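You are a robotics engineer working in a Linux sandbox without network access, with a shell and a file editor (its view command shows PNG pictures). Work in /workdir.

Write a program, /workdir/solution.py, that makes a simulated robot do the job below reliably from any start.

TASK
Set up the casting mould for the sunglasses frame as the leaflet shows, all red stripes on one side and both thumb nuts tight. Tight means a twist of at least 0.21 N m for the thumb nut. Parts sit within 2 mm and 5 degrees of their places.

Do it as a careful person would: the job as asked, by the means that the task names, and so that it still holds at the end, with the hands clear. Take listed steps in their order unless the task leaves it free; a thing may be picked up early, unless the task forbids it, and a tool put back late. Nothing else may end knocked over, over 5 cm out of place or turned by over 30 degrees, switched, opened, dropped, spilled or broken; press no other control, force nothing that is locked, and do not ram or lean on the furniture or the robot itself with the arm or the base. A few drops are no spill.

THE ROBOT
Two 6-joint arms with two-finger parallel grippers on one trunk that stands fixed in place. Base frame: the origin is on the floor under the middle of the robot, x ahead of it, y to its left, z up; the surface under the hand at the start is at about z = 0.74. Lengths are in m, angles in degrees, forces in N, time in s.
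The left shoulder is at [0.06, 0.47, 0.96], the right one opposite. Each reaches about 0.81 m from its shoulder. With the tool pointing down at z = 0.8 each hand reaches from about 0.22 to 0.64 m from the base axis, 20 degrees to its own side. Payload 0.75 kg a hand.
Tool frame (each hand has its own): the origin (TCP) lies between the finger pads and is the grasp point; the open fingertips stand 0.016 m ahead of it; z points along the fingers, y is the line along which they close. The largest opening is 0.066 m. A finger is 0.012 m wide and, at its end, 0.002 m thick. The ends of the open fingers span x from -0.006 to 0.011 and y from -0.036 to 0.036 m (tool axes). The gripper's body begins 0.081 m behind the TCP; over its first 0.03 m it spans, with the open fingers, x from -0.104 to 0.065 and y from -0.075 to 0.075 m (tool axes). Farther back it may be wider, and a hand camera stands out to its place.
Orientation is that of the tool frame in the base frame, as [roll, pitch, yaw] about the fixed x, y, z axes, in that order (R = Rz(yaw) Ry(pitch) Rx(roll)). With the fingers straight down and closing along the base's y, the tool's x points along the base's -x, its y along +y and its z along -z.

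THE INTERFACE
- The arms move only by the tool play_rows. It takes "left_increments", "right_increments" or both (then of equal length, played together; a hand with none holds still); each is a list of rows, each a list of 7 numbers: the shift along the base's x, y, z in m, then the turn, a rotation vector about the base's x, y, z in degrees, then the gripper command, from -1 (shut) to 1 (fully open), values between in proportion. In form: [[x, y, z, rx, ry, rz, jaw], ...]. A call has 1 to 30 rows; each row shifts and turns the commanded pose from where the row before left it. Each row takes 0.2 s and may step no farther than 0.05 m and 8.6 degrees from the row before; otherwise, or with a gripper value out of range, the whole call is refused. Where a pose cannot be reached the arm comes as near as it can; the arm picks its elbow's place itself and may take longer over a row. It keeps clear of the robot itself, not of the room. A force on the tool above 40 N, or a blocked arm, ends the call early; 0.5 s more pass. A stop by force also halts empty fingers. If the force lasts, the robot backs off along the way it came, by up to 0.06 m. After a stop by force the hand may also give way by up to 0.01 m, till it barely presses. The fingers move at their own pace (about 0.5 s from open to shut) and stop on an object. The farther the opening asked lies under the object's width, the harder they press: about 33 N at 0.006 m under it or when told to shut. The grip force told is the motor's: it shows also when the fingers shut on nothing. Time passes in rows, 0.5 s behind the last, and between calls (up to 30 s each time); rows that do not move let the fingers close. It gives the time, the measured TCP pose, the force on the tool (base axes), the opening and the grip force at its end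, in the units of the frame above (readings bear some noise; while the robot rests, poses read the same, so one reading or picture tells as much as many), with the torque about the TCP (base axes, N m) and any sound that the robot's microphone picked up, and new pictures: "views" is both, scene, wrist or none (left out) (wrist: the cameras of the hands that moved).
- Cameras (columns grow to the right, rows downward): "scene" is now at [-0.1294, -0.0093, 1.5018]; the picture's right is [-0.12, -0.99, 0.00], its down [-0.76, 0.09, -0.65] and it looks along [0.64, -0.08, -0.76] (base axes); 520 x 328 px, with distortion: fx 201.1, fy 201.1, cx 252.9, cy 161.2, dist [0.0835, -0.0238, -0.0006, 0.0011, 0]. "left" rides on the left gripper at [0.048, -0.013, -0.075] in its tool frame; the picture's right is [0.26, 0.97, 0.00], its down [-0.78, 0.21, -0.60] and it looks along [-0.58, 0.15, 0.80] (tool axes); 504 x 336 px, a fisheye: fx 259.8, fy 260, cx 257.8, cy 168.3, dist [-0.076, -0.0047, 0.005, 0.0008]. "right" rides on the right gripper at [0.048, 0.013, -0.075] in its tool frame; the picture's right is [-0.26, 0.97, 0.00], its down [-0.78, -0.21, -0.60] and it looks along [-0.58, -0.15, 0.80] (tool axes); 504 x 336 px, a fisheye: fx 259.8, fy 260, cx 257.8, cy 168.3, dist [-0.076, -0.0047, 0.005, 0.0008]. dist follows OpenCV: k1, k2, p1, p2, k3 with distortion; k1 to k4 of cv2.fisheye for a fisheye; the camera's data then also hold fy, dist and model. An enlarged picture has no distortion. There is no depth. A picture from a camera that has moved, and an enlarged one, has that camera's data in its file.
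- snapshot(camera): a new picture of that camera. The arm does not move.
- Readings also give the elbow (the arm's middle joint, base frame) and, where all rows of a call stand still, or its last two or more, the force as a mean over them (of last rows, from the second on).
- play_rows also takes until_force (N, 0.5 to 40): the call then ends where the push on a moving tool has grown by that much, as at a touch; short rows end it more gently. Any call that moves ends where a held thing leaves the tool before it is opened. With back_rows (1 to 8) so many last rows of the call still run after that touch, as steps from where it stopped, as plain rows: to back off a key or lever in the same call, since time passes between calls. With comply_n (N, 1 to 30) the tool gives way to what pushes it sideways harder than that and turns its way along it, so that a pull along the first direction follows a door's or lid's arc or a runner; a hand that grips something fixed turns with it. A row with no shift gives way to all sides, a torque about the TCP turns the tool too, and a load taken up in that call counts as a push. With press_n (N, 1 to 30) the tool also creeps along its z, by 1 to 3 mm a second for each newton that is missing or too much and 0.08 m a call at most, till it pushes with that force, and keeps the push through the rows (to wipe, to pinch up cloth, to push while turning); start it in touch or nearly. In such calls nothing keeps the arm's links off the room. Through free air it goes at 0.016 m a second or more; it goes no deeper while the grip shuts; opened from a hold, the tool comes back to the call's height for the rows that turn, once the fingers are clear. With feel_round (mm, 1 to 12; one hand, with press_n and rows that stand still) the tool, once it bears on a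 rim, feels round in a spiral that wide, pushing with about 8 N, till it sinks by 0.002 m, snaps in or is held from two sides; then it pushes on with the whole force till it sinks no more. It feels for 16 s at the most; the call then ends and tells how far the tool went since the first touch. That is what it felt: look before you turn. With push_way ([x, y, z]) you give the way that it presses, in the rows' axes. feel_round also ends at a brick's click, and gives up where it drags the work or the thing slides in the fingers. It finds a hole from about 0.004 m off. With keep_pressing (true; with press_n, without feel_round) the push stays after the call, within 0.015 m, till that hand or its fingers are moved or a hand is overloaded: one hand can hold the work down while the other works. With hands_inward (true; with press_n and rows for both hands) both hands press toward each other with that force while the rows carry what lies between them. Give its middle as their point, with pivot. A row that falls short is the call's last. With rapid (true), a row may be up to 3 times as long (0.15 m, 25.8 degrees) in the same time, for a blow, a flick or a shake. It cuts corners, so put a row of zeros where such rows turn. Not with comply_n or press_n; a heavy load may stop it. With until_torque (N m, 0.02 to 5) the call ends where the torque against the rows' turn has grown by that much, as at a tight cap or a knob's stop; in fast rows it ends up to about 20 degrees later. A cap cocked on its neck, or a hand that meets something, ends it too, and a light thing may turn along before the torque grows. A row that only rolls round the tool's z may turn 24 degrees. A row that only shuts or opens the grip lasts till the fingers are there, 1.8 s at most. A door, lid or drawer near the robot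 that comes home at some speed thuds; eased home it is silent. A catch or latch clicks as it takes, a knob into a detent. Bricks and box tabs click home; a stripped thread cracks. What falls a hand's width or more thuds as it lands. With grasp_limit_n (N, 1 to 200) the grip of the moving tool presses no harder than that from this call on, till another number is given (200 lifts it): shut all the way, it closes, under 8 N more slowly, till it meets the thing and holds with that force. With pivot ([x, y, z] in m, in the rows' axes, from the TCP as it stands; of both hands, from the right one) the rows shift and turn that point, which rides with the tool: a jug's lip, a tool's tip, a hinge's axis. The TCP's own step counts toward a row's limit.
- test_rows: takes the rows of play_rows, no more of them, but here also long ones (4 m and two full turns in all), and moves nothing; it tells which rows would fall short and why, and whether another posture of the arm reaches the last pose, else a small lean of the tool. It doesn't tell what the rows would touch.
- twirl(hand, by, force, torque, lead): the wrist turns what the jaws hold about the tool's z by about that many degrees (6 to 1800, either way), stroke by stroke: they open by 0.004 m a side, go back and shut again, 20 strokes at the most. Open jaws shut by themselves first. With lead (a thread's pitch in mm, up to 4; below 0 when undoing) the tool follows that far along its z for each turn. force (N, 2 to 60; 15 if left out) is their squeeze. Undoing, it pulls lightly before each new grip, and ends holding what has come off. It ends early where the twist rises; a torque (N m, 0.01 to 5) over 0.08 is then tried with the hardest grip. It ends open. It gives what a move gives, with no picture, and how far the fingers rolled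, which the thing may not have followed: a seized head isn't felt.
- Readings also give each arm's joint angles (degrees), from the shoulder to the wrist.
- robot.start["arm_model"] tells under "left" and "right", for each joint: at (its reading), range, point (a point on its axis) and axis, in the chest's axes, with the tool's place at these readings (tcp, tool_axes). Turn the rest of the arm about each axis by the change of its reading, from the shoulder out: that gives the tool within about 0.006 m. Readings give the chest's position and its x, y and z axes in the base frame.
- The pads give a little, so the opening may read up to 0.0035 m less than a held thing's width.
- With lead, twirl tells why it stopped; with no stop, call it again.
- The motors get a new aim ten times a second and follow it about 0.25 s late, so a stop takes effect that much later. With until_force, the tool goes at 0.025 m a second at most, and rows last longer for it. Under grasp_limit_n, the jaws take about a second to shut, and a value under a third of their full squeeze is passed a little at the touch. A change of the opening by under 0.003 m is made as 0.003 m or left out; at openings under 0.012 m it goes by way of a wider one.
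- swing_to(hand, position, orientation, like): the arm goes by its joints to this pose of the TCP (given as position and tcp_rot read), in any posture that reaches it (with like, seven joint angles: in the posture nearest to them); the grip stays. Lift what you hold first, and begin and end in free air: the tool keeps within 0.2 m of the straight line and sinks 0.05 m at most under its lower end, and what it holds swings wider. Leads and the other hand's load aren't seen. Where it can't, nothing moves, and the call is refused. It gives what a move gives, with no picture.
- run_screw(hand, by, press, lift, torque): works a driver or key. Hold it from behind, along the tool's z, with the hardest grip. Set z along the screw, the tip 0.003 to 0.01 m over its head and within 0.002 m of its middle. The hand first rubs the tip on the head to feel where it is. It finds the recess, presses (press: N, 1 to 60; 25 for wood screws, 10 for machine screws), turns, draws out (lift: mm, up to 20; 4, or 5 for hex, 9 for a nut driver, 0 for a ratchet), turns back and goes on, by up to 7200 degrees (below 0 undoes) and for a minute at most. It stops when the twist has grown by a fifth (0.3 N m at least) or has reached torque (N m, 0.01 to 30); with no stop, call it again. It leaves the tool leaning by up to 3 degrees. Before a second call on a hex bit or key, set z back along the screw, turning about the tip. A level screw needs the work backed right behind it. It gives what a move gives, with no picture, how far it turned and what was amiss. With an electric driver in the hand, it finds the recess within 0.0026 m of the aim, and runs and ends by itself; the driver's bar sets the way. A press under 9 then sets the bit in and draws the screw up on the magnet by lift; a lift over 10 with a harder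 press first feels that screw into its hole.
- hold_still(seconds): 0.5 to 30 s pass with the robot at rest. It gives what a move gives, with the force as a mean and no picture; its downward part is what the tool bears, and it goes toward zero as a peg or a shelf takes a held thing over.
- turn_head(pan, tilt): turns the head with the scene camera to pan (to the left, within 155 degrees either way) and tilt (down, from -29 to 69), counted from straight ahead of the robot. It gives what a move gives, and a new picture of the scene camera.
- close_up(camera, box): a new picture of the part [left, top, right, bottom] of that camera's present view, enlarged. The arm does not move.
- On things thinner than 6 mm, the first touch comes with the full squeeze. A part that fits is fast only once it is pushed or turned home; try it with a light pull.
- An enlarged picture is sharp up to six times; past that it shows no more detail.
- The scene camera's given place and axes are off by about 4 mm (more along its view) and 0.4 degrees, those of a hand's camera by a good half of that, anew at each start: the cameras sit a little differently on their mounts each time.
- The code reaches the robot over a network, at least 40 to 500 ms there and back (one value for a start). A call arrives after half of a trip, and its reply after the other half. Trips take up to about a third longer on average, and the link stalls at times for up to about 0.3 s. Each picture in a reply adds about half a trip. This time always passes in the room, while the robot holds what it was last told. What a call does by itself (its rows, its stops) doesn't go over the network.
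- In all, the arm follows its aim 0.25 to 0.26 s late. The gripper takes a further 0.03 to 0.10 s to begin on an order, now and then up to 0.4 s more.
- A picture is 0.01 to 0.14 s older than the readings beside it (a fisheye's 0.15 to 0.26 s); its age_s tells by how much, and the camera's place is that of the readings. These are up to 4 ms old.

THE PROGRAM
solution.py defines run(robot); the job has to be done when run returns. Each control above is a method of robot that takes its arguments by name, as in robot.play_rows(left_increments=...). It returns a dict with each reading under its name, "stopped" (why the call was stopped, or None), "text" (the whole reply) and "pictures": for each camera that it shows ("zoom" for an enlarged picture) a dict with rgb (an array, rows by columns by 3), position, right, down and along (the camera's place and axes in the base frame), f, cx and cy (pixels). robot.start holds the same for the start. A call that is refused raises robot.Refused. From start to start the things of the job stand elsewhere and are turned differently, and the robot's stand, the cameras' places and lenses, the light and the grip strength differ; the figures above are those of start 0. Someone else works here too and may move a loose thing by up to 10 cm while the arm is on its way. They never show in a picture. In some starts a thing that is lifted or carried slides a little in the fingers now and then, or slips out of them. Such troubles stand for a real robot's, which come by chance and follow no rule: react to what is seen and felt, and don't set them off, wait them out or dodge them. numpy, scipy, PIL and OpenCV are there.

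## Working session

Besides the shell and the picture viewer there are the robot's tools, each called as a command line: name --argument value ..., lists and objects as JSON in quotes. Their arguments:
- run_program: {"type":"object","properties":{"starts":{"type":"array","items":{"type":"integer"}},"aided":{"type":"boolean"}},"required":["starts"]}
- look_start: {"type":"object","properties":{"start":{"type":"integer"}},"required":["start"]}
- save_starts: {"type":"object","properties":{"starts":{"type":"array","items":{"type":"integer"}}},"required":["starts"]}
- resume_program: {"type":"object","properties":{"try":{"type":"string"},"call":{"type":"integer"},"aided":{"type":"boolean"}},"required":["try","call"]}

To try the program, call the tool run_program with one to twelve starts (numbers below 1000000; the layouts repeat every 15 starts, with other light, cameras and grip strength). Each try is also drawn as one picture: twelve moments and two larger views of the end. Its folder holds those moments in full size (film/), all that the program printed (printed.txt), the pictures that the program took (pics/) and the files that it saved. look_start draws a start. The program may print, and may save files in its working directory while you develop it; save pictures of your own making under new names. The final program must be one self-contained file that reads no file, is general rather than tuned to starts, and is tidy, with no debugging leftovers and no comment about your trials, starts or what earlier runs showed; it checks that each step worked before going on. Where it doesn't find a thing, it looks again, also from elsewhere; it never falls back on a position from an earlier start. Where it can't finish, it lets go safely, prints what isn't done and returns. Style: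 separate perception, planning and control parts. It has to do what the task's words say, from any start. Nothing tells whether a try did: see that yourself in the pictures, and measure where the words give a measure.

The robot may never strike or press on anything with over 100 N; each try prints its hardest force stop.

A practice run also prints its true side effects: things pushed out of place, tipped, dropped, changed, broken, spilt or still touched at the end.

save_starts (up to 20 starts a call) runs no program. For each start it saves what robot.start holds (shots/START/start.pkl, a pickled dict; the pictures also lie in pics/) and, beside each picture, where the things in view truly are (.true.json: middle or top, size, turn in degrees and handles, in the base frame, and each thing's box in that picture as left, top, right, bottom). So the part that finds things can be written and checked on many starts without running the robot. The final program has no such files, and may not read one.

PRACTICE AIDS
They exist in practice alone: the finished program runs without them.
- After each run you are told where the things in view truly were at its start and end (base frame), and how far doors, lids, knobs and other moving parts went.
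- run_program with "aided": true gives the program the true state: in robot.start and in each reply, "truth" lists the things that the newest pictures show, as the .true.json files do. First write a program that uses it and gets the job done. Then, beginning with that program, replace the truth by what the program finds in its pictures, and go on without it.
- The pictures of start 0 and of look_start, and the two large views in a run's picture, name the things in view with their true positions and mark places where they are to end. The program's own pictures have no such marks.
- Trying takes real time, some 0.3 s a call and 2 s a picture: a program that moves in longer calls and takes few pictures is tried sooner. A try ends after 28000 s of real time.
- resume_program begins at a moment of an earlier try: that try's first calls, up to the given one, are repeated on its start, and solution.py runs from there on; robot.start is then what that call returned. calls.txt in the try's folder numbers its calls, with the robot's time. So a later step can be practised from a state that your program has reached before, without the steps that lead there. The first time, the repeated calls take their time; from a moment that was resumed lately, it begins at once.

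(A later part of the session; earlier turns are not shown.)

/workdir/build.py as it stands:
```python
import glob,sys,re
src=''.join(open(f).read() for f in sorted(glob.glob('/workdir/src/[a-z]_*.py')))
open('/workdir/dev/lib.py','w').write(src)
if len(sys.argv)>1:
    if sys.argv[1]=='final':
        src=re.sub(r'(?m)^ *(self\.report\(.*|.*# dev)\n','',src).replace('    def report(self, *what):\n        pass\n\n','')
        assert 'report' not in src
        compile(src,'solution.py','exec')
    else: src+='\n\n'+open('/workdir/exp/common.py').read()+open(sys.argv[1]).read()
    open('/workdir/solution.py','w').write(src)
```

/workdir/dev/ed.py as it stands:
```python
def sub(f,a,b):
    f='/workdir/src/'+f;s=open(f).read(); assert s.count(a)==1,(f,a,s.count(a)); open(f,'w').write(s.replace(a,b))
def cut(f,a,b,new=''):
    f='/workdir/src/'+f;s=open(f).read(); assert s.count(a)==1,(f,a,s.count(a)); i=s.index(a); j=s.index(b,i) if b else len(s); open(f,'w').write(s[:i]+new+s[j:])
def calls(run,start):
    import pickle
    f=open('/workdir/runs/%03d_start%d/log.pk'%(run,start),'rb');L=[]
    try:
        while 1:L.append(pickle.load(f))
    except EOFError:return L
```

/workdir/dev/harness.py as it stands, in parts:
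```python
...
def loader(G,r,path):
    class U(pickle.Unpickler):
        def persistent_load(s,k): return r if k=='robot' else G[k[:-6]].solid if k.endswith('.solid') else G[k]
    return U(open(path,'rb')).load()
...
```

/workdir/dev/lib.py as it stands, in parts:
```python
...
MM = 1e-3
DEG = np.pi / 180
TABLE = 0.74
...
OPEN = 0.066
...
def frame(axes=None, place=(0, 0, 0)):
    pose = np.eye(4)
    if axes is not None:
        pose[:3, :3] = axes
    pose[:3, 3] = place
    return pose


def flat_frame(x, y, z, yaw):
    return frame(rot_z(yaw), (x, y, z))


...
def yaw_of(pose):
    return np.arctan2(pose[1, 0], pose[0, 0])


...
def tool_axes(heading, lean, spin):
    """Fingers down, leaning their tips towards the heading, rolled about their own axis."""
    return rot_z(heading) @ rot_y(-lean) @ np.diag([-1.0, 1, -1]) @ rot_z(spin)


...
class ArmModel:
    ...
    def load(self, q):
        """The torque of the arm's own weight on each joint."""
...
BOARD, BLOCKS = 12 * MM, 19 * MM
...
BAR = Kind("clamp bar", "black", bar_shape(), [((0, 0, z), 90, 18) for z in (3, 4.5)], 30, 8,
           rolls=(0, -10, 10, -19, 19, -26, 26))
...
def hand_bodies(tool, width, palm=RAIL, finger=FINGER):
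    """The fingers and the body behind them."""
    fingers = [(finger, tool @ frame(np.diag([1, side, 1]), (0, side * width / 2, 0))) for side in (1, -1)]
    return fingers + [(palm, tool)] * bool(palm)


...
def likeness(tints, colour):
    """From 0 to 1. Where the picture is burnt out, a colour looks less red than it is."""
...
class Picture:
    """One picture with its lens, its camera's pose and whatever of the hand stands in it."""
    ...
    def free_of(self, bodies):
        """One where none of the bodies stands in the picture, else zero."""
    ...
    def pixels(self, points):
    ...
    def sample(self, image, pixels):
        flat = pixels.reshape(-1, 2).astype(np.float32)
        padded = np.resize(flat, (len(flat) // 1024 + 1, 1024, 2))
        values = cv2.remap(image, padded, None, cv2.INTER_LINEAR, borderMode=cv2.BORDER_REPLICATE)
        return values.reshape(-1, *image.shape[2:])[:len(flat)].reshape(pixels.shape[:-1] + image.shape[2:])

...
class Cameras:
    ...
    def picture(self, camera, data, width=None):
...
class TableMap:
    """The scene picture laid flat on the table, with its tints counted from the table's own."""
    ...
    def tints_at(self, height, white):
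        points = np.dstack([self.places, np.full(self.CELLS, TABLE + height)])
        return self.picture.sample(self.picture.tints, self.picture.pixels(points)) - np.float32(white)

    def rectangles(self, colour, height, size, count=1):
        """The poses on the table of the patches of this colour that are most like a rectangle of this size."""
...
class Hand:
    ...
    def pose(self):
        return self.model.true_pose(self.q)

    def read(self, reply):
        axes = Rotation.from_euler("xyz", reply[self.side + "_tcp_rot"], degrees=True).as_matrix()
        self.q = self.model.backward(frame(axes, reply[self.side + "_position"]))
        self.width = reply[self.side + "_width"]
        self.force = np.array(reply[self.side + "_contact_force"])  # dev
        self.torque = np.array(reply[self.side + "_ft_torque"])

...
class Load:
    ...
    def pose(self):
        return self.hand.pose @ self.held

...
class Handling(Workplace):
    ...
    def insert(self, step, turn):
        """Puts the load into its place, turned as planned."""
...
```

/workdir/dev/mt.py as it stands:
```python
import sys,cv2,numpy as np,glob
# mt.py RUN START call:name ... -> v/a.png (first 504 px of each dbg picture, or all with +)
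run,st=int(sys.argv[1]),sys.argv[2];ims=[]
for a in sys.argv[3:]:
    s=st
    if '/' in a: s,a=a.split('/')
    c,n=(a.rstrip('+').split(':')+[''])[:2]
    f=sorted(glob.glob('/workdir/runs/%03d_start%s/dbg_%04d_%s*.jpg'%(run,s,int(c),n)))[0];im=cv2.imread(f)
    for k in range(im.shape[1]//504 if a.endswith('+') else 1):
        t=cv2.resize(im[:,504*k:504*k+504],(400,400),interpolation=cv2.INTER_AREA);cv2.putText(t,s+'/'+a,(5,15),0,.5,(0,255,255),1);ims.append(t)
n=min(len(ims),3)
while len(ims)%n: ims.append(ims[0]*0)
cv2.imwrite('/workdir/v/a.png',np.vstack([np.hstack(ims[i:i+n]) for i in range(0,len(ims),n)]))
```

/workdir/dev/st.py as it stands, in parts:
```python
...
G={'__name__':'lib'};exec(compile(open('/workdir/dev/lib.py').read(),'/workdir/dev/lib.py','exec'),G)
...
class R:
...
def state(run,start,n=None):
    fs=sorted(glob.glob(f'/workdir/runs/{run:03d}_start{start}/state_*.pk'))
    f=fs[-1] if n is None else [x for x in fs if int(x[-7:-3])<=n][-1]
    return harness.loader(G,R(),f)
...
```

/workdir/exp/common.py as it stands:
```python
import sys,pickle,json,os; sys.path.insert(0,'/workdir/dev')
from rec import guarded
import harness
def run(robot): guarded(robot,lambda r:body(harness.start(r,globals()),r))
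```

```bash
cd /workdir && ls -la --time-style=full-iso runs/039_start116/pics | head -8; ls -la --time-style=full-iso runs/039_start124/notes.txt runs/038_start115/notes.txt runs/039_start116/dbg_0086*; head -12 runs/039_start116/calls.txt | cut -c1-160; cat src/e_survey.py | sed -n 1,120p
```

```text
total 90736
drwxr-xr-x 2 agent agent  20480 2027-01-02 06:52:29.513775724 +0000 .
drwxr-xr-x 4 agent agent  12288 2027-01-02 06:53:00.251821230 +0000 ..
-rw-r--r-- 1 agent agent    272 1970-01-01 00:00:00.000000000 +0000 000_left.json
-rw-r--r-- 1 agent agent 242948 1970-01-01 00:00:00.000000000 +0000 000_left.png
-rw-r--r-- 1 agent agent    274 1970-01-01 00:00:00.000000000 +0000 000_right.json
-rw-r--r-- 1 agent agent 264654 1970-01-01 00:00:00.000000000 +0000 000_right.png
-rw-r--r-- 1 agent agent    278 1970-01-01 00:00:00.000000000 +0000 000_scene.json
-rw-r--r-- 1 agent agent   5968 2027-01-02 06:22:39.459744432 +0000 runs/038_start115/notes.txt
-rw-r--r-- 1 agent agent  66834 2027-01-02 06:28:09.212049916 +0000 runs/039_start116/dbg_0086_pinch.jpg
-rw-r--r-- 1 agent agent 146466 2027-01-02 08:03:00.239998378 +0000 runs/039_start124/notes.txt
1 3.6 s play_rows
2 5.2 s play_rows
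3 6.3 s turn_head
4 6.4 s snapshot
5 9.7 s close_up
6 10.1 s close_up
7 10.5 s close_up
8 10.7 s close_up
9 11.1 s close_up
10 11.3 s close_up
11 18.1 s play_rows
12 18.1 s snapshot


class TableMap:
    """The scene picture laid flat on the table, with its tints counted from the table's own."""

    CELL, CORNER, CELLS = 2.5 * MM, np.array([0.15, -0.8]), (360, 600)

    def __init__(self, picture):
        self.picture = picture
        self.places = self.CORNER + self.CELL * np.moveaxis(np.indices(self.CELLS), 0, -1)
        tints = self.tints_at(0, 0)
        middle = tints[(np.abs(self.places - [0.55, -0.05]) < [0.2, 0.42]).all(-1)]
        counts, *bins = np.histogram2d(middle[:, 0], middle[:, 1], 100, [(-0.6, 0.6)] * 2)
        peak = np.unravel_index(ndimage.gaussian_filter(counts, 1.5).argmax(), counts.shape)
        self.tint = np.median(middle[np.hypot(middle[:, 0] - bins[0][peak[0]], middle[:, 1] - bins[1][peak[1]]) < 0.04], axis=0)
        regions, _ = ndimage.label(ndimage.binary_opening(likeness(tints - self.tint, "table") > 0.3, iterations=2))
        self.bare = regions == np.bincount(regions[regions > 0]).argmax()
        self.top = self.covered_by(self.places[self.bare])

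    def covered_by(self, points):
        """The cells within the points' convex hull."""
        cells = np.round((points[:, 1::-1] - self.CORNER[::-1]) / self.CELL).astype(np.int32)
        return cv2.fillConvexPoly(np.zeros(self.CELLS, np.uint8), cv2.convexHull(cells), 1) > 0

    def tints_at(self, height, white):
        points = np.dstack([self.places, np.full(self.CELLS, TABLE + height)])
        return self.picture.sample(self.picture.tints, self.picture.pixels(points)) - np.float32(white)

    def rectangles(self, colour, height, size, count=1):
        """The poses on the table of the patches of this colour that are most like a rectangle of this size."""
        patch = likeness(self.tints_at(height, self.tint), colour) * self.top
        cells = np.round(np.array(size) / self.CELL).astype(int) | 1
        found, merits = [], []
        for yaw in np.arange(-180, -90 if size[0] == size[1] else 0, 2):
            turn = cv2.getRotationMatrix2D((300, 180), -yaw, 1) + [[0, 0, 50], [0, 0, 170]]
            turned = cv2.warpAffine(patch, turn, (700, 700))
            inner, outer = (cv2.boxFilter(turned, -1, (cells[::-1] + grow).tolist(), normalize=False) for grow in (0, 8))
            merit = inner / cells.prod() - (outer - inner) / ((cells + 8).prod() - cells.prod())
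            for _ in range(count):
                _, best, _, spot = cv2.minMaxLoc(merit)
                cv2.circle(merit, spot, int(cells.min()), 0, -1)
                found.append([*(self.CORNER + self.CELL * (cv2.invertAffineTransform(turn) @ [*spot, 1])[::-1]), yaw * DEG])
                merits.append(best)
        merits = np.where(np.array(merits) > 0.12, merits, -np.inf)
        places = distinct(np.array(found), merits, [min(size), min(size), np.inf], count)
        return [flat_frame(x, y, TABLE, yaw) for x, y, yaw in places]

    def uprights(self, bolster, things):
        """The wall at the table's right edge and the leaflet that stands behind the bolster."""
        x, y = np.moveaxis(self.places - bolster[:2, 3], -1, 0)
        edge = self.places[self.top & (np.abs(x) < 0.1), 1].min()
        wall = Solid(20).prism(box(1400, 100, 0, 0, -50), 0, 700).finish()
        found = [Thing(wall, flat_frame(0.3, edge, TABLE, 0), colours=COLOURS)]
        covered = ~self.bare & (x > 0.06) & (x < 0.36) & (np.abs(y) < 0.45)
        for thing in things:
            covered &= ~self.covered_by(apply(thing.pose, 1.1 * thing.solid.corners))
        regions, count = ndimage.label(ndimage.binary_opening(covered, np.ones((21, 21))))
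        if count:
            foot = self.places[regions == np.bincount(regions[regions > 0]).argmax()] / MM
            foot = foot[ConvexHull(foot).vertices]
            leaflet = Solid(20).loft([(foot, 0), (foot + [50, 0], 320)]).finish()
            found.append(Thing(leaflet, frame(None, UP * TABLE), colours=COLOURS))
        return found


def lay_flat(pictures, thing, others, white):
    """Refines a large thing's place, and tells its front from its back by its edges and its stripe."""
    options = []
    for turn in (0, np.pi)[:1 + (thing.solid.stripe is not None)]:
        pose = thing.pose @ frame(rot_z(turn))
        match = fit(pictures, [(thing.solid, pose)], pose, mm_and_degrees(5, 5, 0.3, 0.05, 0.05, 1.5), others)
        pose, merit = match.motion @ pose, match.support
        if thing.solid.stripe is not None:
            stripe = apply(pose, thing.solid.stripe + np.outer(np.linspace(-20, 20, 9), [MM, 0, 0]))
            merit += np.clip(pictures[0].sample(pictures[0].tints, pictures[0].pixels(stripe))[:, 0].mean() - white[0], 0.2, 0.6)
        options.append((merit, flat_frame(*pose[:2, 3], thing.pose[2, 3], yaw_of(pose))))
    thing.pose = max(options, key=lambda option: option[0])[1]


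class Volume:
    """How much each cell of the space over a patch of the table looks like a colour, in the enlarged pictures of it."""

    CELL, LAYERS = 1.25 * MM, 64

    def __init__(self, pictures, whites, low, high, colour, known):
        self.corner, self.shape = np.r_[low, TABLE], np.r_[((high - low) / self.CELL).astype(int), self.LAYERS]
        alike = [thing.body for thing in known if colour in thing.colours or thing.solid.radius < 0.05]
        total = np.zeros((self.LAYERS, *self.shape[:2], 2), np.uint8)
        for picture in pictures:
            free = picture.free_of(picture.blockers + alike) * (1 - 0.6 * picture.tints[..., 3])
            image = np.uint8(10 * np.dstack([free * likeness(picture.tints - whites[picture.camera], colour), free]) + 0.5)
            lens = np.r_[np.c_[np.diag(picture.focal), picture.centre], [UP]] @ inverse(picture.pose)[:3]
            for k, layer in enumerate(total):
                plane = np.c_[[0, self.CELL, 0, 0], [self.CELL, 0, 0, 0], [*(self.corner + UP * k * self.CELL), 1]]
                cv2.add(layer, cv2.warpPerspective(image, lens @ plane, layer.shape[1::-1], flags=cv2.WARP_INVERSE_MAP), layer)
        self.belief = np.dstack([layer[..., 0] / (layer[..., 1] + np.float32(8)) for layer in total])
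        self.floor = np.full(self.shape[:2], TABLE)
        for thing in [thing for thing in known if thing.solid.radius > 0.11]:
            corners = apply(thing.pose, thing.solid.pieces[0])
            outline = cv2.convexHull(np.round((corners - self.corner)[:, 1::-1] / self.CELL).astype(np.int32))
            under = cv2.fillConvexPoly(np.zeros(self.shape[:2], np.uint8), outline, 1) > 0
            self.floor[under] = np.maximum(self.floor[under], corners[:, 2].max())

    def cells(self, points):
        return tuple(np.moveaxis(((points - self.corner) / self.CELL + 0.5).astype(int).clip(0, self.shape - 1), -1, 0))

    def merit(self, kind, poses):
        """How well the part, at each pose, is filled with its colour and bounded by something else."""
        inner, outer = (self.belief[self.cells(apply(poses, points))].mean(1) for points in kind.probes)
        return inner - 0.6 * outer

    def peaks(self, kind, count):
        """The places where a part of this kind may be."""
        sizes = np.ptp(kind.probes[0], axis=0)
        width = max(int(sizes[:2].min() * 0.7 / self.CELL), 3)
        layers = np.ascontiguousarray(self.belief[..., 2::2])
        peak = cv2.blur(layers, (width, width)) - 0.6 * cv2.blur(layers, (3 * width, 3 * width))
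        heights = TABLE + self.CELL * np.arange(2, self.LAYERS, 2) - self.floor[..., None]
        peak *= (heights > 1 * MM) & (heights < kind.height + 10 * MM)
        cells = np.argwhere((peak == peak.max(2, keepdims=True)) & (peak > 0.06))
```

```bash
cd /workdir && ls runs/039_start116/pics | head -16 | tr '\n' ' '; python3 - <<'E'
import cv2,glob
f=sorted(glob.glob('/workdir/runs/039_start116/pics/*scene.png'))
print(f[:4])
im=cv2.imread(f[2]);cv2.imwrite('/workdir/v/a.png',cv2.resize(im,None,fx=2.2,fy=2.2,interpolation=cv2.INTER_CUBIC))
E
grep -n "COLOURS" -A16 src/*.py | sed -n 1,70p | cut -c1-170
```

```text
000_left.json 000_left.png 000_right.json 000_right.png 000_scene.json 000_scene.png 004_scene.json 004_scene.png 005_scene.json 005_scene.png 006_zoom.json 006_zoom.png 007_zoom.json 007_zoom.png 008_zoom.json 008_zoom.png ['/workdir/runs/039_start116/pics/000_scene.png', '/workdir/runs/039_start116/pics/004_scene.png', '/workdir/runs/039_start116/pics/005_scene.png', '/workdir/runs/039_start116/pics/864_scene.png']
src/c_parts.py:187:COLOURS = {"table": ((0, 0, -0.2), (0.03, 0.04, 0.35)), "wood": ((0.28, -0.21, 0.1), (0.07, 0.1, 0.5)),
src/c_parts.py-188-           "grey": ((0.13, 0.1, 0.2), (0.045, 0.07, 0.4)), "teal": ((-0.65, -0.05, -0.2), (0.25, 0.15, 0.6)),
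src/c_parts.py-189-           "black": ((0.1, 0.05, -1.7), (0.25, 0.25, 0.45)), "red": ((1.25, -0.3, -0.6), (0.25, 0.25, 1)),
src/c_parts.py-190-           "blue": ((-0.3, 0.57, -0.3), (0.2, 0.15, 1)), "orange": ((0.7, -0.72, -0.2), (0.1, 0.25, 0.7)),
src/c_parts.py-191-           "yellow": ((0.32, -1.25, -0.4), (0.13, 0.36, 1)), "pale": ((0.17, 0.02, 0.1), (0.05, 0.065, 0.7))}
src/c_parts.py-192-
src/c_parts.py:193:DECK = Thing(Solid(20).prism(box(500, 1200, 0, -70), 0, 100).finish(), frame(None, UP * TABLE), colours=COLOURS)
src/c_parts.py-194-
src/c_parts.py-195-
src/c_parts.py-196-def likeness(tints, colour):
src/c_parts.py-197-    """From 0 to 1. Where the picture is burnt out, a colour looks less red than it is."""
src/c_parts.py:198:    middle, spread = np.float32(COLOURS[colour])
src/c_parts.py-199-    off, burnt = tints[..., :3] - middle, tints[..., 3]
src/c_parts.py-200-    off[..., 0] += np.clip(-off[..., 0], 0, 0.15 * burnt)
src/c_parts.py-201-    off[..., 1] -= np.clip(off[..., 1], 0, 0.3 * burnt * max(-middle[1], 0))
src/c_parts.py-202-    return (1 - burnt * (colour == "table")) / (1 + (off ** 2 @ spread ** -2) ** 2 / 9)
--
src/e_survey.py:53:        found = [Thing(wall, flat_frame(0.3, edge, TABLE, 0), colours=COLOURS)]
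src/e_survey.py-54-        covered = ~self.bare & (x > 0.06) & (x < 0.36) & (np.abs(y) < 0.45)
src/e_survey.py-55-        for thing in things:
src/e_survey.py-56-            covered &= ~self.covered_by(apply(thing.pose, 1.1 * thing.solid.corners))
src/e_survey.py-57-        regions, count = ndimage.label(ndimage.binary_opening(covered, np.ones((21, 21))))
src/e_survey.py-58-        if count:
src/e_survey.py-59-            foot = self.places[regions == np.bincount(regions[regions > 0]).argmax()] / MM
src/e_survey.py-60-            foot = foot[ConvexHull(foot).vertices]
src/e_survey.py-61-            leaflet = Solid(20).loft([(foot, 0), (foot + [50, 0], 320)]).finish()
src/e_survey.py:62:            found.append(Thing(leaflet, frame(None, UP * TABLE), colours=COLOURS))
src/e_survey.py-63-        return found
src/e_survey.py-64-
src/e_survey.py-65-
src/e_survey.py-66-def lay_flat(pictures, thing, others, white):
src/e_survey.py-67-    """Refines a large thing's place, and tells its front from its back by its edges and its stripe."""
src/e_survey.py-68-    options = []
src/e_survey.py-69-    for turn in (0, np.pi)[:1 + (thing.solid.stripe is not None)]:
src/e_survey.py-70-        pose = thing.pose @ frame(rot_z(turn))
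src/e_survey.py-71-        match = fit(pictures, [(thing.solid, pose)], pose, mm_and_degrees(5, 5, 0.3, 0.05, 0.05, 1.5), others)
src/e_survey.py-72-        pose, merit = match.motion @ pose, match.support
src/e_survey.py-73-        if thing.solid.stripe is not None:
src/e_survey.py-74-            stripe = apply(pose, thing.solid.stripe + np.outer(np.linspace(-20, 20, 9), [MM, 0, 0]))
src/e_survey.py-75-            merit += np.clip(pictures[0].sample(pictures[0].tints, pictures[0].pixels(stripe))[:, 0].mean() - white[0], 0.2, 0.6)
src/e_survey.py-76-        options.append((merit, flat_frame(*pose[:2, 3], thing.pose[2, 3], yaw_of(pose))))
src/e_survey.py-77-    thing.pose = max(options, key=lambda option: option[0])[1]
src/e_survey.py-78-
```

View /workdir/v/a.png

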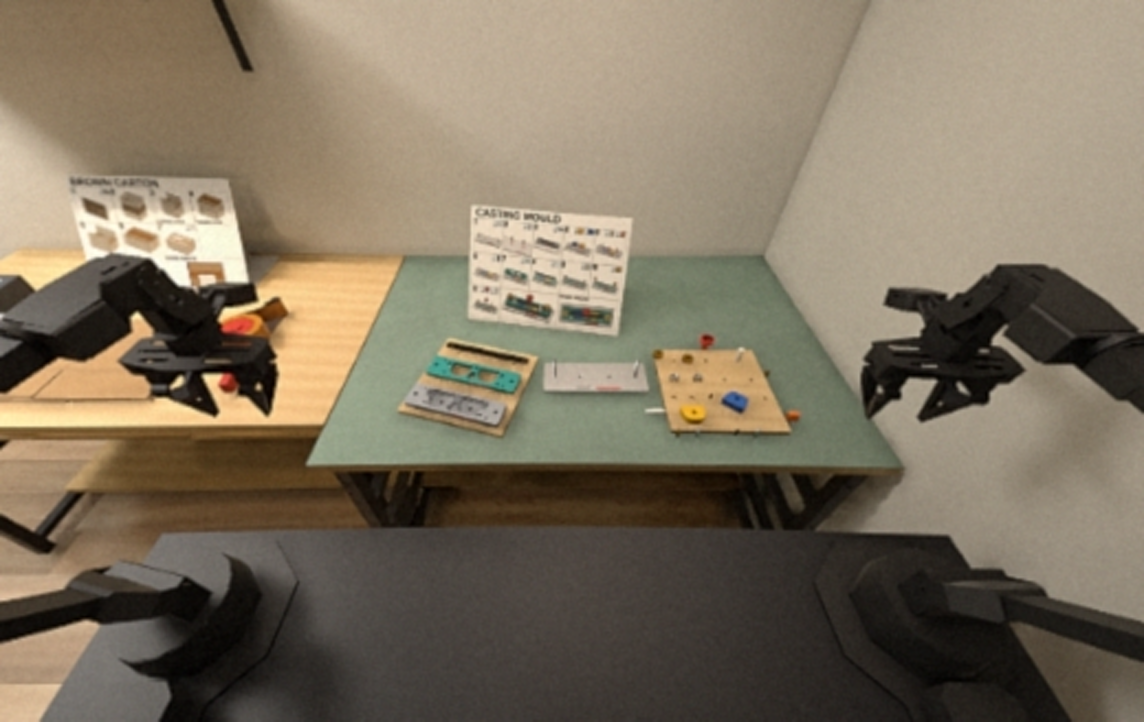

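```bash
cd /workdir && python3 build.py && cat > dev/t1.py <<'E'
from st import *
from ed import calls
L=calls(39,116)
for k in range(3,7): print(k,L[k]['name'],L[k].get('kw'))
J=state(39,116,797)
T=J.table
print(T.tint)
p=likeness(T.tints_at(BLOCKS+BAR.height,T.tint),'black')*T.top
print([ (x[:2,3]/MM,yaw_of(x)/DEG) for x in T.rectangles('black',BLOCKS+BAR.height,np.ptp(BAR.solid.corners,axis=0)[:2],4)])
t=T.tints_at(BLOCKS+BAR.height,T.tint)
def cell(x,y): return tuple(np.round((np.array([x,y])-T.CORNER)/T.CELL).astype(int))
for xy in [(.651,.174),(.66,.2),(.457,-.6),(.5,-.62),(.4,-.6)]: print(xy,t[cell(*xy)],p[cell(*xy)])
cv2.imwrite('/workdir/v/a.png',cv2.resize(np.uint8(np.dstack([p*255,p*255,T.top*80+p*175]))[::-1,::-1],None,fx=1.6,fy=1.6))
E
cd dev && python3 t1.py; sed -n 706,716p ../runs/039_start116/notes.txt | cut -c1-200
```

```text
3 turn_head {'pan': 0, 'tilt': 44}
4 snapshot {'camera': 'scene'}
5 close_up {'camera': 'scene', 'box': [171, 162, 243, 207]}
6 close_up {'camera': 'scene', 'box': [179, 148, 251, 193]}
[-0.06 -0.17  4.94  0.  ]
[(array([ 437.68, -661.44]), np.float64(-16.0)), (array([ 456.9 , -666.96]), np.float64(-16.0)), (array([ 476.13, -672.47]), np.float64(-16.0)), (array([ 418.45, -655.93]), np.float64(-16.0))]
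(0.651, 0.174) [ 0.3  -0.34 -0.84  0.  ] 0.1627615
(0.66, 0.2) [ 0.32 -0.37 -1.02  0.  ] 0.20957902
(0.457, -0.6) [-0.   -0.   -0.19  0.  ] 0.0633325
(0.5, -0.62) [-0.01 -0.02 -0.2   0.  ] 0.06558906
(0.4, -0.6) [-0.01 -0.02 -0.2   0.  ] 0.06552393
[797|1442|1577|179] STATE 797
[797|1442|1577|179]   plan clamp bar right cost 0.67 w18 final True lean 10>10 q [ 49.  52.  58.  -8.  77. 141.] end [428. -91. 780.]
[801|1452|1583|179]      fit pinch mm [-0.8  -2.3   0.12] deg [ 0.05 -0.05 -4.84] sup 0.17 n 1502
[801|1452|1583|179]   TROUBLE  the clamp bar is not where it was
[801|1452|1583|179]   step  11 clamp bar
[801|1452|1583|179] STATE 801
[814|1476|1598|181]      fit search_plate mm [ 1.39  3.69 -4.15] deg [ 2.83  0.12 -0.07] sup 0.81 n 463
[814|1476|1598|181]   TROUBLE  the clamp bar lies where no hand can take it
[814|1476|1598|181]   step  11 clamp bar
[814|1476|1598|181] STATE 814
[825|1497|1611|182]      fit search_plate mm [-0.81  4.56 -4.74] deg [ 5.51 -0.02 -0.04] sup 0.80 n 901
```

View /workdir/v/a.png

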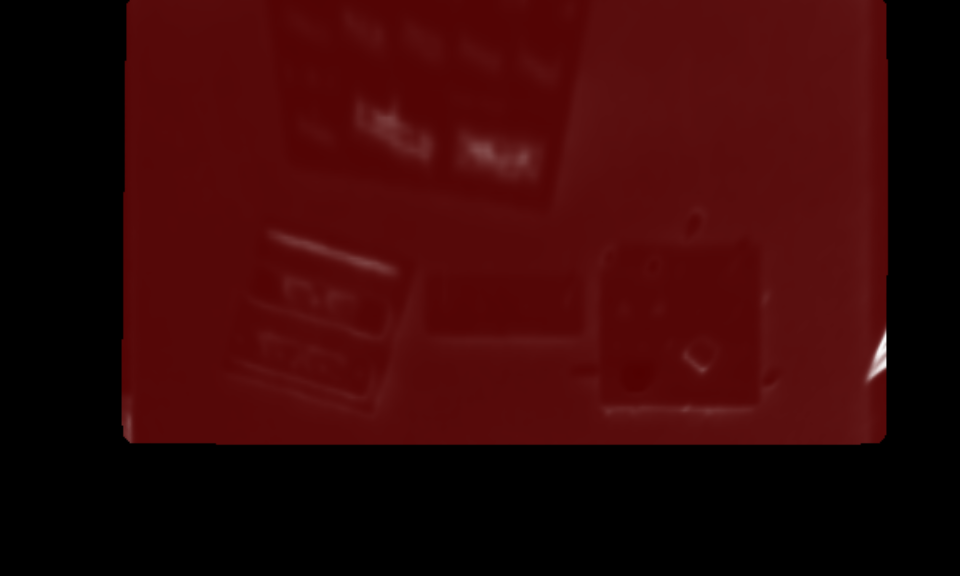

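```bash
cd /workdir && cat > dev/t1.py <<'E'
from st import *
for n in (814,825,836):
    J=state(39,116,n)
    t=J.lost[BAR];print(n,t.middle/MM,yaw_of(t.pose)/DEG,t.pose[:3,2],t.home)
print(BOARD,BLOCKS,[ (b.middle/MM,yaw_of(b.pose)/DEG) for b in J.boards])
E
cd dev && python3 t1.py; ls ../runs/039_start116 | grep -E "dbg_0(80|81|82)"; python3 mt.py 39 116 814:search+ ; sed -n 1,110p ../src/d_vision.py
```

```text
814 [406.58 -91.14 751.85] -91.73335185556752 [-0.05 -0.    1.  ] None
825 [407.25 -90.63 751.24] -91.67369589122677 [-0.1  0.   1. ] None
836 [406.9  -91.07 751.7 ] -91.77310147195472 [-0.08  0.01  1.  ] None
0.012 0.019 [(array([ 546.52, -372.98,  746.  ]), np.float64(-179.91083767435498)), (array([559.1 , 201.77, 746.  ]), np.float64(-106.1889883218728)), (array([ 568.51, -367.95,  757.  ]), np.float64(0.08916232564502366))]
dbg_0801_pinch.jpg
dbg_0814_search_plate.jpg
dbg_0825_search_plate.jpg


# ======================================================================================
# Perception
# ======================================================================================

class Picture:
    """One picture with its lens, its camera's pose and whatever of the hand stands in it."""

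    def __init__(self, data, pose, blockers=()):
        self.data, self.pose, self.blockers = data, pose, list(blockers)
        self.rgb = cv2.GaussianBlur(data["rgb"].astype(np.float32), (0, 0), 0.7)
        self.size = np.array(self.rgb.shape[1::-1])
        self.focal = np.array([data["f"], data.get("fy", data["f"])])
        self.centre = np.array([data["cx"], data["cy"]])

    @property
    def eye(self):
        return self.pose[:3, 3]

    def tints(self):
        """Redness, blueness and brightness, as logarithms, and whether the red is burnt out."""
        logs, burnt = np.log(self.rgb + 8), np.clip((self.rgb[..., 0] - 244) / 8, 0, 1)
        return np.dstack([logs[..., 0] - logs[..., 1], logs[..., 2] - logs[..., 1], logs.mean(2), burnt])

    def free_of(self, bodies):
        """One where none of the bodies stands in the picture, else zero."""
        free = np.ones(self.size[::-1], np.float32)
        for solid, pose in bodies:
            for piece in solid.pieces:
                corners = apply(pose, piece)
                depth = (corners - self.eye) @ self.pose[:3, 2] - 0.02
                ahead, behind = corners[depth > 0], corners[depth <= 0]
                share = depth[depth > 0, None, None] / (depth[depth > 0, None, None] - depth[depth <= 0, None])
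                cut = (ahead[:, None] + share * (behind - ahead[:, None])).reshape(-1, 3)
                if len(ahead):
                    cv2.fillConvexPoly(free, cv2.convexHull(self.pixels(np.r_[ahead, cut]).astype(np.int32)), 0)
        return cv2.erode(free, np.ones((7, 7)))

    def grain(self):
        """The direction of the edges, as a doubled angle, weighted by how clear they are."""
        across, down = (cv2.Sobel(self.rgb, cv2.CV_32F, *order, scale=1 / 8) for order in ((1, 0), (0, 1)))
        doubled = np.dstack([(across ** 2 - down ** 2).sum(2), 2 * (across * down).sum(2)])
        return doubled / ((across ** 2 + down ** 2).sum(2, keepdims=True) + 25)

    def pixels(self, points):
        local = (points - self.eye) @ self.pose[:3, :3]
        xy, z = local[..., :2], local[..., 2:]
        k = self.data.get("dist")
        if self.data.get("model") == "fisheye":
            r = np.linalg.norm(xy, axis=-1, keepdims=True) + 1e-12
            angle = np.minimum(np.arctan2(r, z), 1.5)
            xy = xy / r * angle * np.polyval([k[3], k[2], k[1], k[0], 1], angle ** 2)
        else:
            xy = xy / np.maximum(z, 1e-4)
            if k is not None:
                r2 = np.minimum((xy ** 2).sum(-1, keepdims=True), 3.0)
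                xy = (xy * (np.polyval([k[4], k[1], k[0], 1], r2) + 2 * (xy @ [k[3], k[2]])[..., None])
                      + r2 * [k[3], k[2]])
        return self.centre + self.focal * xy

    def inside(self, pixels, border=3):
        return ((pixels > border) & (pixels < self.size - 1 - border)).all(-1)

    def blocked(self, points, others=()):
        """Which points are hidden by the hand or by other bodies."""
        hidden = np.zeros(len(points), bool)
        for bodies, margin in ((self.blockers, 1.2 * MM), (others, -0.25 * MM)):
            for solid, pose in bodies:
                back = inverse(pose)
                hidden |= solid.hides(apply(back, points), apply(back, self.eye), margin)
        return hidden

    def sample(self, image, pixels):
        flat = pixels.reshape(-1, 2).astype(np.float32)
        padded = np.resize(flat, (len(flat) // 1024 + 1, 1024, 2))
        values = cv2.remap(image, padded, None, cv2.INTER_LINEAR, borderMode=cv2.BORDER_REPLICATE)
        return values.reshape(-1, *image.shape[2:])[:len(flat)].reshape(pixels.shape[:-1] + image.shape[2:])

    def edge_points(self, bodies, others=(), apart=0.0):
        """The bodies' edge points that show, with their pixels and their normals in the picture."""
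        points, ways = [], []
        for k, (solid, pose) in enumerate(bodies):
            eye = apply(inverse(pose), self.eye)
            seen = solid.seen_edges(eye)
            pitch = solid.spacing * MM * self.focal[0] / np.linalg.norm(eye - solid.middle)
            seen = seen[::max(1, int(apart / pitch))]
            world = apply(pose, solid.points[seen])
            keep = np.flatnonzero(self.inside(self.pixels(world)))
            keep = keep[~self.blocked(world[keep], [*bodies[:k], *bodies[k + 1:], *others])]
            points.append(world[keep])
            ways.append(solid.ways[seen[keep]] @ pose[:3, :3].T)
        points = np.concatenate(points)
        pixels = self.pixels(points)
        along = unit(self.pixels(points + 1e-4 * np.concatenate(ways)) - pixels)
        return points, pixels, along[:, ::-1] * [-1, 1]

    def steps_across(self, pixels, normals, reach):
        """The steps in colour along each normal: how far off each one lies and how strong it is."""
        ticks = np.arange(-reach - 2, reach + 3)
        lines = pixels[:, None] + ticks[:, None] * normals[:, None]
        aside = normals[:, None, ::-1] * [-1, 1]
        profile = self.sample(self.rgb, np.stack([lines - aside, lines, lines + aside])).mean(0)
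        slope = np.linalg.norm(profile[:, 2:] - profile[:, :-2], axis=-1) / 2
        before, at, after = slope[:, :-2], slope[:, 1:-1], slope[:, 2:]
        peak = (at >= before) & (at > after) & (at > 1.5)
        offsets = ticks[2:-2] + 0.5 * (before - after) / np.minimum(before - 2 * at + after, -1e-6)
        return offsets * peak, np.minimum(at, 12) * peak
```

View /workdir/v/a.png

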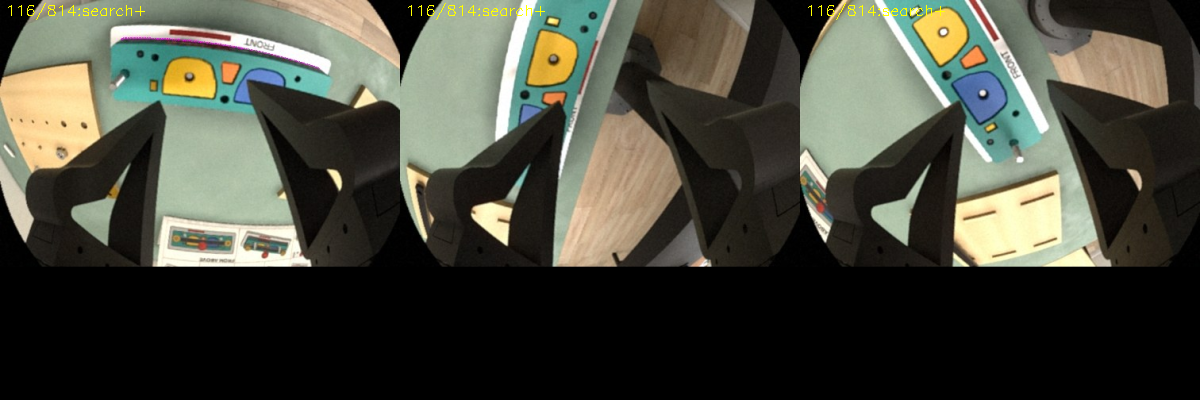

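```bash
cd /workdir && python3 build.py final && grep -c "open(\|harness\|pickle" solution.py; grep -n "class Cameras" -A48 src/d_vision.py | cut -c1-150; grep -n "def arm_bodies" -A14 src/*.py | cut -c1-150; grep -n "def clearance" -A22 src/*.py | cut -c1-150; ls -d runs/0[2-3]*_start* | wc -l
```

```text
0
274:class Cameras:
275-    """Takes pictures and gives them their true camera poses."""
276-
277-    def __init__(self, robot, hands, calibration):
278-        self.robot, self.hands, self.calibration = robot, hands, calibration
279-        self.latest = dict(robot.start["pictures"])
280-
281-    def picture(self, camera, data, width=None):
282-        if camera == "scene":
283-            joints = camera_frame(data)
284-            blockers = [body for hand in self.hands.values() for body in hand_bodies(hand.pose, hand.width)]
285-        else:
286-            hand = self.hands[camera]
287-            joints = hand.model.joints_at(data)
288-            blockers = hand_bodies(hand.model.true_pose(joints), width or hand.width)
289-        picture = Picture(data, self.calibration.camera_pose(camera, joints), blockers)
290-        picture.camera, picture.joints = camera, joints
291-        return picture
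292-
293-    def wide(self, camera):
294-        self.latest[camera] = self.robot.snapshot(camera=camera)["pictures"][camera]
295-        return self.picture(camera, self.latest[camera])
296-
297-    def close(self, camera, points, border=6):
298-        """An enlarged picture that holds these points."""
299-        if camera == "scene":
300-            pose = self.calibration.camera_pose(camera, camera_frame(self.latest[camera]))
301-        else:
302-            pose = self.calibration.camera_pose(camera, self.hands[camera].q)
303-        lens = Picture(self.latest[camera], pose)
304-        pixels = lens.pixels(np.atleast_2d(points)).clip(0, lens.size)
305-        shape = lens.size / lens.size[0] if camera == "scene" else np.ones(2)
306-        half = np.minimum(max(((np.ptp(pixels, axis=0) / 2 + border) / shape).max(), 36) * shape, lens.size / 2)
307-        middle = np.clip((pixels.min(0) + pixels.max(0)) / 2, half, lens.size - half)
308-        corners = [int(round(v)) for v in (*(middle - half), *(middle + half))]
309-        return self.picture(camera, self.robot.close_up(camera=camera, box=corners)["pictures"]["zoom"])
src/f_plan.py:26:def arm_bodies(model, q, width):
src/f_plan.py-27-    points, _, tool = model.true_chain(q)
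src/f_plan.py-28-    along = unit(points[2] - points[3])
src/f_plan.py-29-    across = unit(np.cross(UP, along))
src/f_plan.py-30-    return hand_bodies(tool, width, PALM) + [(FOREARM, frame(np.c_[across, np.cross(along, across), along], points[3])),
src/f_plan.py-31-                                             (UPPER_ARM, frame(rot_z(q[0]) @ rot_y(q[1]), model.shoulder))]
src/f_plan.py-32-
src/f_plan.py-33-
src/f_plan.py-34-class Grip:
src/f_plan.py-35-    """The tool's pose in a part's frame, the point that pinches, and the line along which the part is so wide.
src/f_plan.py-36-
src/f_plan.py-37-    A grip that has been taken is never just as planned, and may come nearer the table by its slack.
src/f_plan.py-38-    """
src/f_plan.py-39-
src/f_plan.py-40-    def __init__(self, pose, point, line, width, cost=0.0, slack=0.0):
src/f_plan.py:7:def clearance(bodies, obstacles, limit):
src/f_plan.py-8-    """The least distance between the bodies and the obstacles or the table, up to the limit."""
src/f_plan.py-9-    if obstacles:
src/f_plan.py-10-        middles = np.array([apply(pose, solid.middle) for solid, pose in obstacles])
src/f_plan.py-11-        radii = np.array([solid.radius for solid, _ in obstacles])
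src/f_plan.py-12-    for solid, pose in bodies:
src/f_plan.py-13-        corners = apply(pose, solid.corners)
src/f_plan.py-14-        limit = min(limit, corners[:, 2].min() - TABLE)
src/f_plan.py-15-        near = np.linalg.norm(middles - apply(pose, solid.middle), axis=1) - radii - solid.radius < limit if obstacles else ()
src/f_plan.py-16-        for (other, place), close in zip(obstacles, near):
src/f_plan.py-17-            if close and limit > 0:
src/f_plan.py-18-                there = apply(inverse(place), corners)
src/f_plan.py-19-                apart = np.maximum(there.min(0) - other.boxes[:, 1], other.boxes[:, 0] - there.max(0)).max(1).min()
src/f_plan.py-20-                if apart < limit:
src/f_plan.py-21-                    limit = other.distance(there, limit)
src/f_plan.py-22-                    limit = solid.distance(apply(inverse(pose) @ place, other.cloud), limit)
src/f_plan.py-23-    return limit
src/f_plan.py-24-
src/f_plan.py-25-
src/f_plan.py-26-def arm_bodies(model, q, width):
src/f_plan.py-27-    points, _, tool = model.true_chain(q)
src/f_plan.py-28-    along = unit(points[2] - points[3])
src/f_plan.py-29-    across = unit(np.cross(UP, along))
63
```

```bash
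cd /workdir && cat > dev/t2.py <<'E'
from st import *
import pickle,os,re,json
out=[]
for d in sorted(glob.glob('/workdir/runs/0[2-3]*_start*')):
    fs=sorted(glob.glob(d+'/state_*.pk'))
    if not fs or int(d.split('/')[-1][:3])<29 or int(fs[0][-7:-3])>260 or 'RESUMED' in open(d+'/notes.txt').read(400): continue
    try: J=harness.loader(G,R(),fs[0])
    except Exception as e: print(d,e); continue
    bar=[t for t in J.loose if t.kind is BAR]
    p=J.table.picture
    out.append((d.split('/')[-1],p.data,p.pose,[(t.kind.name,t.pose) for t in J.loose if t.kind.large]))
    print(out[-1][0],bar and (bar[0].middle/MM).round())
pickle.dump(out,open('/workdir/dev/scenes.pk','wb'))
E
cd dev && timeout 500 python3 t2.py | paste - - - 
```

```text
029_start1 [536. 177. 762.]	029_start11 [650. 175. 763.]	029_start12 [668. 200. 762.]
029_start14 [563. 289. 763.]	029_start3 [679. 233. 762.]	029_start6 [534. 252. 762.]
029_start8 [618. 234. 763.]	030_start10 [529. 255. 763.]	030_start13 [607. 242. 763.]
030_start16 [536. 178. 762.]	030_start18 [685. 233. 762.]	030_start2 [569. 271. 763.]
030_start27 [672. 196. 762.]	030_start9 [595. 297. 763.]	031_start0 [612. 235. 762.]
031_start12 [668. 200. 762.]	031_start4 [558. 261. 763.]	031_start5 [595. 232. 762.]
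031_start7 [630. 289. 763.]	031_start9 [595. 297. 762.]	032_start21 [534. 251. 762.]
032_start23 [620. 238. 763.]	032_start26 [646. 175. 763.]	032_start29 [560. 289. 761.]
032_start33 [679. 232. 762.]	032_start46 [535. 174. 763.]	034_start105 [607. 238. 762.]
034_start107 [566. 272. 762.]	034_start109 [567. 266. 763.]	034_start110 [595. 236. 763.]
034_start112 [627. 289. 762.]	034_start114 [596. 300. 762.]	035_start106 [535. 178. 762.]
035_start108 [684. 235. 763.]	035_start111 [530. 251. 763.]	035_start115 [527. 254. 764.]
035_start117 [676. 195. 762.]	035_start118 [596. 240. 762.]	039_start113 [621. 236. 763.]
039_start116 [ 457. -600.  762.]	039_start119 [562. 287. 763.]	039_start123 [684. 233. 762.]
039_start124 [562. 267. 762.]	039_start130 [534. 254. 763.]	
```

```bash
cd /workdir && python3 - <<'E'
import sys;sys.path.insert(0,'/workdir/dev')
from ed import *
sub('src/e_survey.py','''        patch = likeness(self.tints_at(height, self.tint), colour) * self.top
        cells''','''        patch = self.patches(colour, height)
        cells''')
sub('src/e_survey.py','''    def tints_at(self, height, white):
        points = np.dstack([self.places, np.full(self.CELLS, TABLE + height)])
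        return self.picture.sample(self.picture.tints, self.picture.pixels(points)) - np.float32(white)
''','''    def flattened(self, image, height):
        return self.picture.sample(image, self.picture.pixels(np.dstack([self.places, np.full(self.CELLS, TABLE + height)])))

    def patches(self, colour, height):
        """How much each cell looks like a colour. Black is told by what lies beside it, since the table may be dark too."""
        tints = self.flattened(self.picture.tints, height) - np.float32(self.tint)
        darkness = cv2.morphologyEx(tints[..., 2], cv2.MORPH_BLACKHAT, np.ones((19, 19)))
        patch = np.minimum(darkness, 1) if colour == "black" else likeness(tints, colour)
        return patch * self.top * self.flattened(self.picture.free_of(self.picture.blockers), height)
''')
sub('src/e_survey.py','tints = self.tints_at(0, 0)','tints = self.flattened(picture.tints, 0)')
E
grep -n "tints_at" src/*.py; python3 build.py && cat > dev/t3.py <<'E'
from st import *
import pickle
S=pickle.load(open('/workdir/dev/scenes.pk','rb'))
import inspect
src=open('/workdir/dev/lib.py').read()
a=src.index('    def rectangles');b=src.index('    def uprights')
import textwrap
exec(textwrap.dedent(src[a:b]).replace('return [flat_frame(x, y, TABLE, yaw) for x, y, yaw in places]','return np.array(found),merits').replace('merits > 0.12','merits > -1').replace('> 0.12','> -1'),G)
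rect=G['rectangles'];new=TableMap.patches
def old(s,c,h): return likeness(s.flattened(s.picture.tints,h)-np.float32(s.tint),c)*s.top
hb=[b for y in(.42,-.46) for b in hand_bodies(frame(tool_axes(0,0,0),(.25,y,1.05)),OPEN)]
for name,data,pose,plates in S:
    T=TableMap(Picture(data,pose,hb));row=name.ljust(13)
    true=dict(plates)['clamp bar'][:2,3] if '039_start116' not in name else np.array([.651,.174])
    for f in (old,new):
        TableMap.patches=f
        F,m=rect(T,'black',BLOCKS+BAR.height,np.ptp(BAR.solid.corners,axis=0)[:2],3)
        d=np.linalg.norm(F[:,:2]-true,axis=1);near=d<.025;far=d>.11
        row+=' | %.2f off %2.0f false %.2f'%(m[near].max(initial=0),d[near][m[near].argmax()]/MM if near.any() else 99,m[far].max())
    print(row,F[far][m[far].argmax()][:2].round(2),flush=True)
E
cd dev && time timeout 560 python3 t3.py
```

```text
src/e_survey.py:11:        tints = self.tints_at(0, 0)
src/e_survey.py:25:    def tints_at(self, height, white):
src/e_survey.py:31:        patch = likeness(self.tints_at(height, self.tint), colour) * self.topTraceback (most recent call last):
  File "<stdin>", line 3, in <module>
  File "/workdir/dev/ed.py", line 2, in sub
    f='/workdir/src/'+f;s=open(f).read(); assert s.count(a)==1,(f,a,s.count(a)); open(f,'w').write(s.replace(a,b))
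                          ~~~~^^^
FileNotFoundError: [Errno 2] No such file or directory: '/workdir/src/src/e_survey.py'
Traceback (most recent call last):
  File "/workdir/dev/t3.py", line 9, in <module>
    rect=G['rectangles'];new=TableMap.patches
                             ^^^^^^^^^^^^^^^^
AttributeError: type object 'TableMap' has no attribute 'patches'

real	0m0.511s
user	0m0.636s
sys	0m0.045s
```

```bash
cd /workdir && python3 - <<'E'
import sys;sys.path.insert(0,'/workdir/dev')
from ed import *
sub('e_survey.py','''        patch = likeness(self.tints_at(height, self.tint), colour) * self.top
        cells''','''        patch = self.patches(colour, height)
        cells''')
sub('e_survey.py','''    def tints_at(self, height, white):
        points = np.dstack([self.places, np.full(self.CELLS, TABLE + height)])
        return self.picture.sample(self.picture.tints, self.picture.pixels(points)) - np.float32(white)
''','''    def flattened(self, image, height):
        return self.picture.sample(image, self.picture.pixels(np.dstack([self.places, np.full(self.CELLS, TABLE + height)])))

    def patches(self, colour, height):
        """How much each cell looks like a colour. Black is told by what lies beside it, since the table may be dark too."""
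        tints = self.flattened(self.picture.tints, height) - np.float32(self.tint)
        darkness = cv2.morphologyEx(tints[..., 2], cv2.MORPH_BLACKHAT, np.ones((19, 19)))
        patch = np.minimum(darkness, 1) if colour == "black" else likeness(tints, colour)
        return patch * self.top * self.flattened(self.picture.free_of(self.picture.blockers), height)
''')
sub('e_survey.py','tints = self.tints_at(0, 0)','tints = self.flattened(picture.tints, 0)')
E
python3 build.py && cd dev && time timeout 560 python3 t3.py
```

```text
029_start1    | 0.24 off 13 false 0.15 | 0.63 off 13 false 0.21 [0.5  0.06]
029_start11   | 0.45 off  3 false 0.21 | 0.60 off  3 false 0.39 [ 0.4  -0.35]
029_start12   | 0.25 off  4 false 0.17 | 0.61 off  4 false 0.32 [ 0.4  -0.37]
029_start14   | 0.31 off  5 false 0.08 | 0.59 off  5 false 0.26 [ 0.32 -0.32]
029_start3    | 0.34 off 11 false 0.06 | 0.56 off 12 false 0.51 [0.57 0.22]
029_start6    | 0.30 off 16 false 0.16 | 0.58 off 16 false 0.28 [ 0.3 -0.4]
029_start8    | 0.29 off 11 false 0.07 | 0.63 off 11 false 0.19 [ 0.46 -0.43]
030_start10   | 0.56 off  3 false 0.19 | 0.52 off  2 false 0.46 [0.42 0.22]
030_start13   | 0.33 off  2 false 0.12 | 0.59 off  2 false 0.19 [0.62 0.35]
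030_start16   | 0.45 off 18 false 0.22 | 0.61 off 18 false 0.18 [0.49 0.07]
030_start18   | 0.31 off 23 false 0.12 | 0.58 off 22 false 0.21 [ 0.58 -0.3 ]
030_start2    | 0.20 off  1 false 0.13 | 0.59 off  1 false 0.32 [ 0.32 -0.33]
030_start27   | 0.38 off  5 false 0.22 | 0.62 off  5 false 0.33 [ 0.4  -0.37]
030_start9    | 0.34 off 10 false 0.10 | 0.56 off 10 false 0.30 [ 0.35 -0.3 ]
031_start0    | 0.17 off  3 false 0.07 | 0.64 off  3 false 0.31 [ 0.36 -0.32]
031_start12   | 0.24 off  4 false 0.18 | 0.60 off  4 false 0.30 [ 0.4  -0.37]
031_start4    | 0.39 off 11 false 0.11 | 0.57 off 11 false 0.39 [ 0.3  -0.31]
031_start5    | 0.38 off  4 false 0.10 | 0.61 off  4 false 0.28 [ 0.35 -0.28]
031_start7    | 0.36 off 12 false 0.12 | 0.57 off 12 false 0.38 [ 0.36 -0.33]
031_start9    | 0.35 off 10 false 0.09 | 0.55 off 10 false 0.30 [ 0.35 -0.3 ]
032_start21   | 0.40 off  7 false 0.20 | 0.55 off  4 false 0.25 [ 0.32 -0.39]
032_start23   | 0.48 off  3 false 0.13 | 0.56 off  3 false 0.53 [0.51 0.23]
032_start26   | 0.25 off 12 false 0.19 | 0.62 off 12 false 0.30 [ 0.41 -0.37]
032_start29   | 0.40 off 22 false 0.14 | 0.57 off 22 false 0.31 [ 0.31 -0.34]
032_start33   | 0.18 off  4 false 0.06 | 0.60 off  4 false 0.20 [ 0.6 -0.3]
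032_start46   | 0.48 off  4 false 0.19 | 0.59 off  4 false 0.19 [ 0.7  -0.01]
034_start105  | 0.21 off  2 false 0.07 | 0.64 off  2 false 0.26 [ 0.36 -0.32]
034_start107  | 0.26 off  4 false 0.12 | 0.59 off  4 false 0.34 [ 0.32 -0.32]
034_start109  | 0.21 off  2 false 0.06 | 0.58 off  2 false 0.32 [ 0.31 -0.32]
034_start110  | 0.24 off  9 false 0.08 | 0.63 off  7 false 0.19 [0.56 0.12]
034_start112  | 0.49 off  2 false 0.16 | 0.54 off  2 false 0.47 [0.52 0.27]
034_start114  | 0.35 off 12 false 0.09 | 0.57 off 13 false 0.31 [ 0.37 -0.3 ]
035_start106  | 0.44 off 20 false 0.17 | 0.61 off 20 false 0.19 [0.49 0.07]
035_start108  | 0.34 off  2 false 0.13 | 0.61 off  2 false 0.20 [ 0.6 -0.3]
035_start111  | 0.27 off  8 false 0.21 | 0.58 off  8 false 0.25 [ 0.32 -0.4 ]
035_start115  | 0.31 off  7 false 0.19 | 0.57 off  7 false 0.25 [ 0.31 -0.36]
035_start117  | 0.23 off  6 false 0.18 | 0.60 off  6 false 0.27 [ 0.4  -0.37]
035_start118  | 0.26 off  4 false 0.07 | 0.62 off  4 false 0.18 [ 0.51 -0.3 ]
039_start113  | 0.16 off  8 false 0.05 | 0.63 off  9 false 0.19 [ 0.47 -0.42]
039_start116  | 0.10 off  3 false 0.17 | 0.56 off  6 false 0.23 [ 0.41 -0.36]
039_start119  | 0.40 off  2 false 0.12 | 0.56 off  3 false 0.26 [ 0.31 -0.33]
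039_start123  | 0.39 off 19 false 0.10 | 0.55 off 19 false 0.20 [ 0.58 -0.29]
039_start124  | 0.43 off  5 false 0.11 | 0.55 off  5 false 0.40 [ 0.31 -0.32]
039_start130  | 0.19 off  3 false 0.18 | 0.59 off  3 false 0.22 [ 0.32 -0.38]
real	0m49.916s
user	0m54.300s
sys	0m3.571s
```

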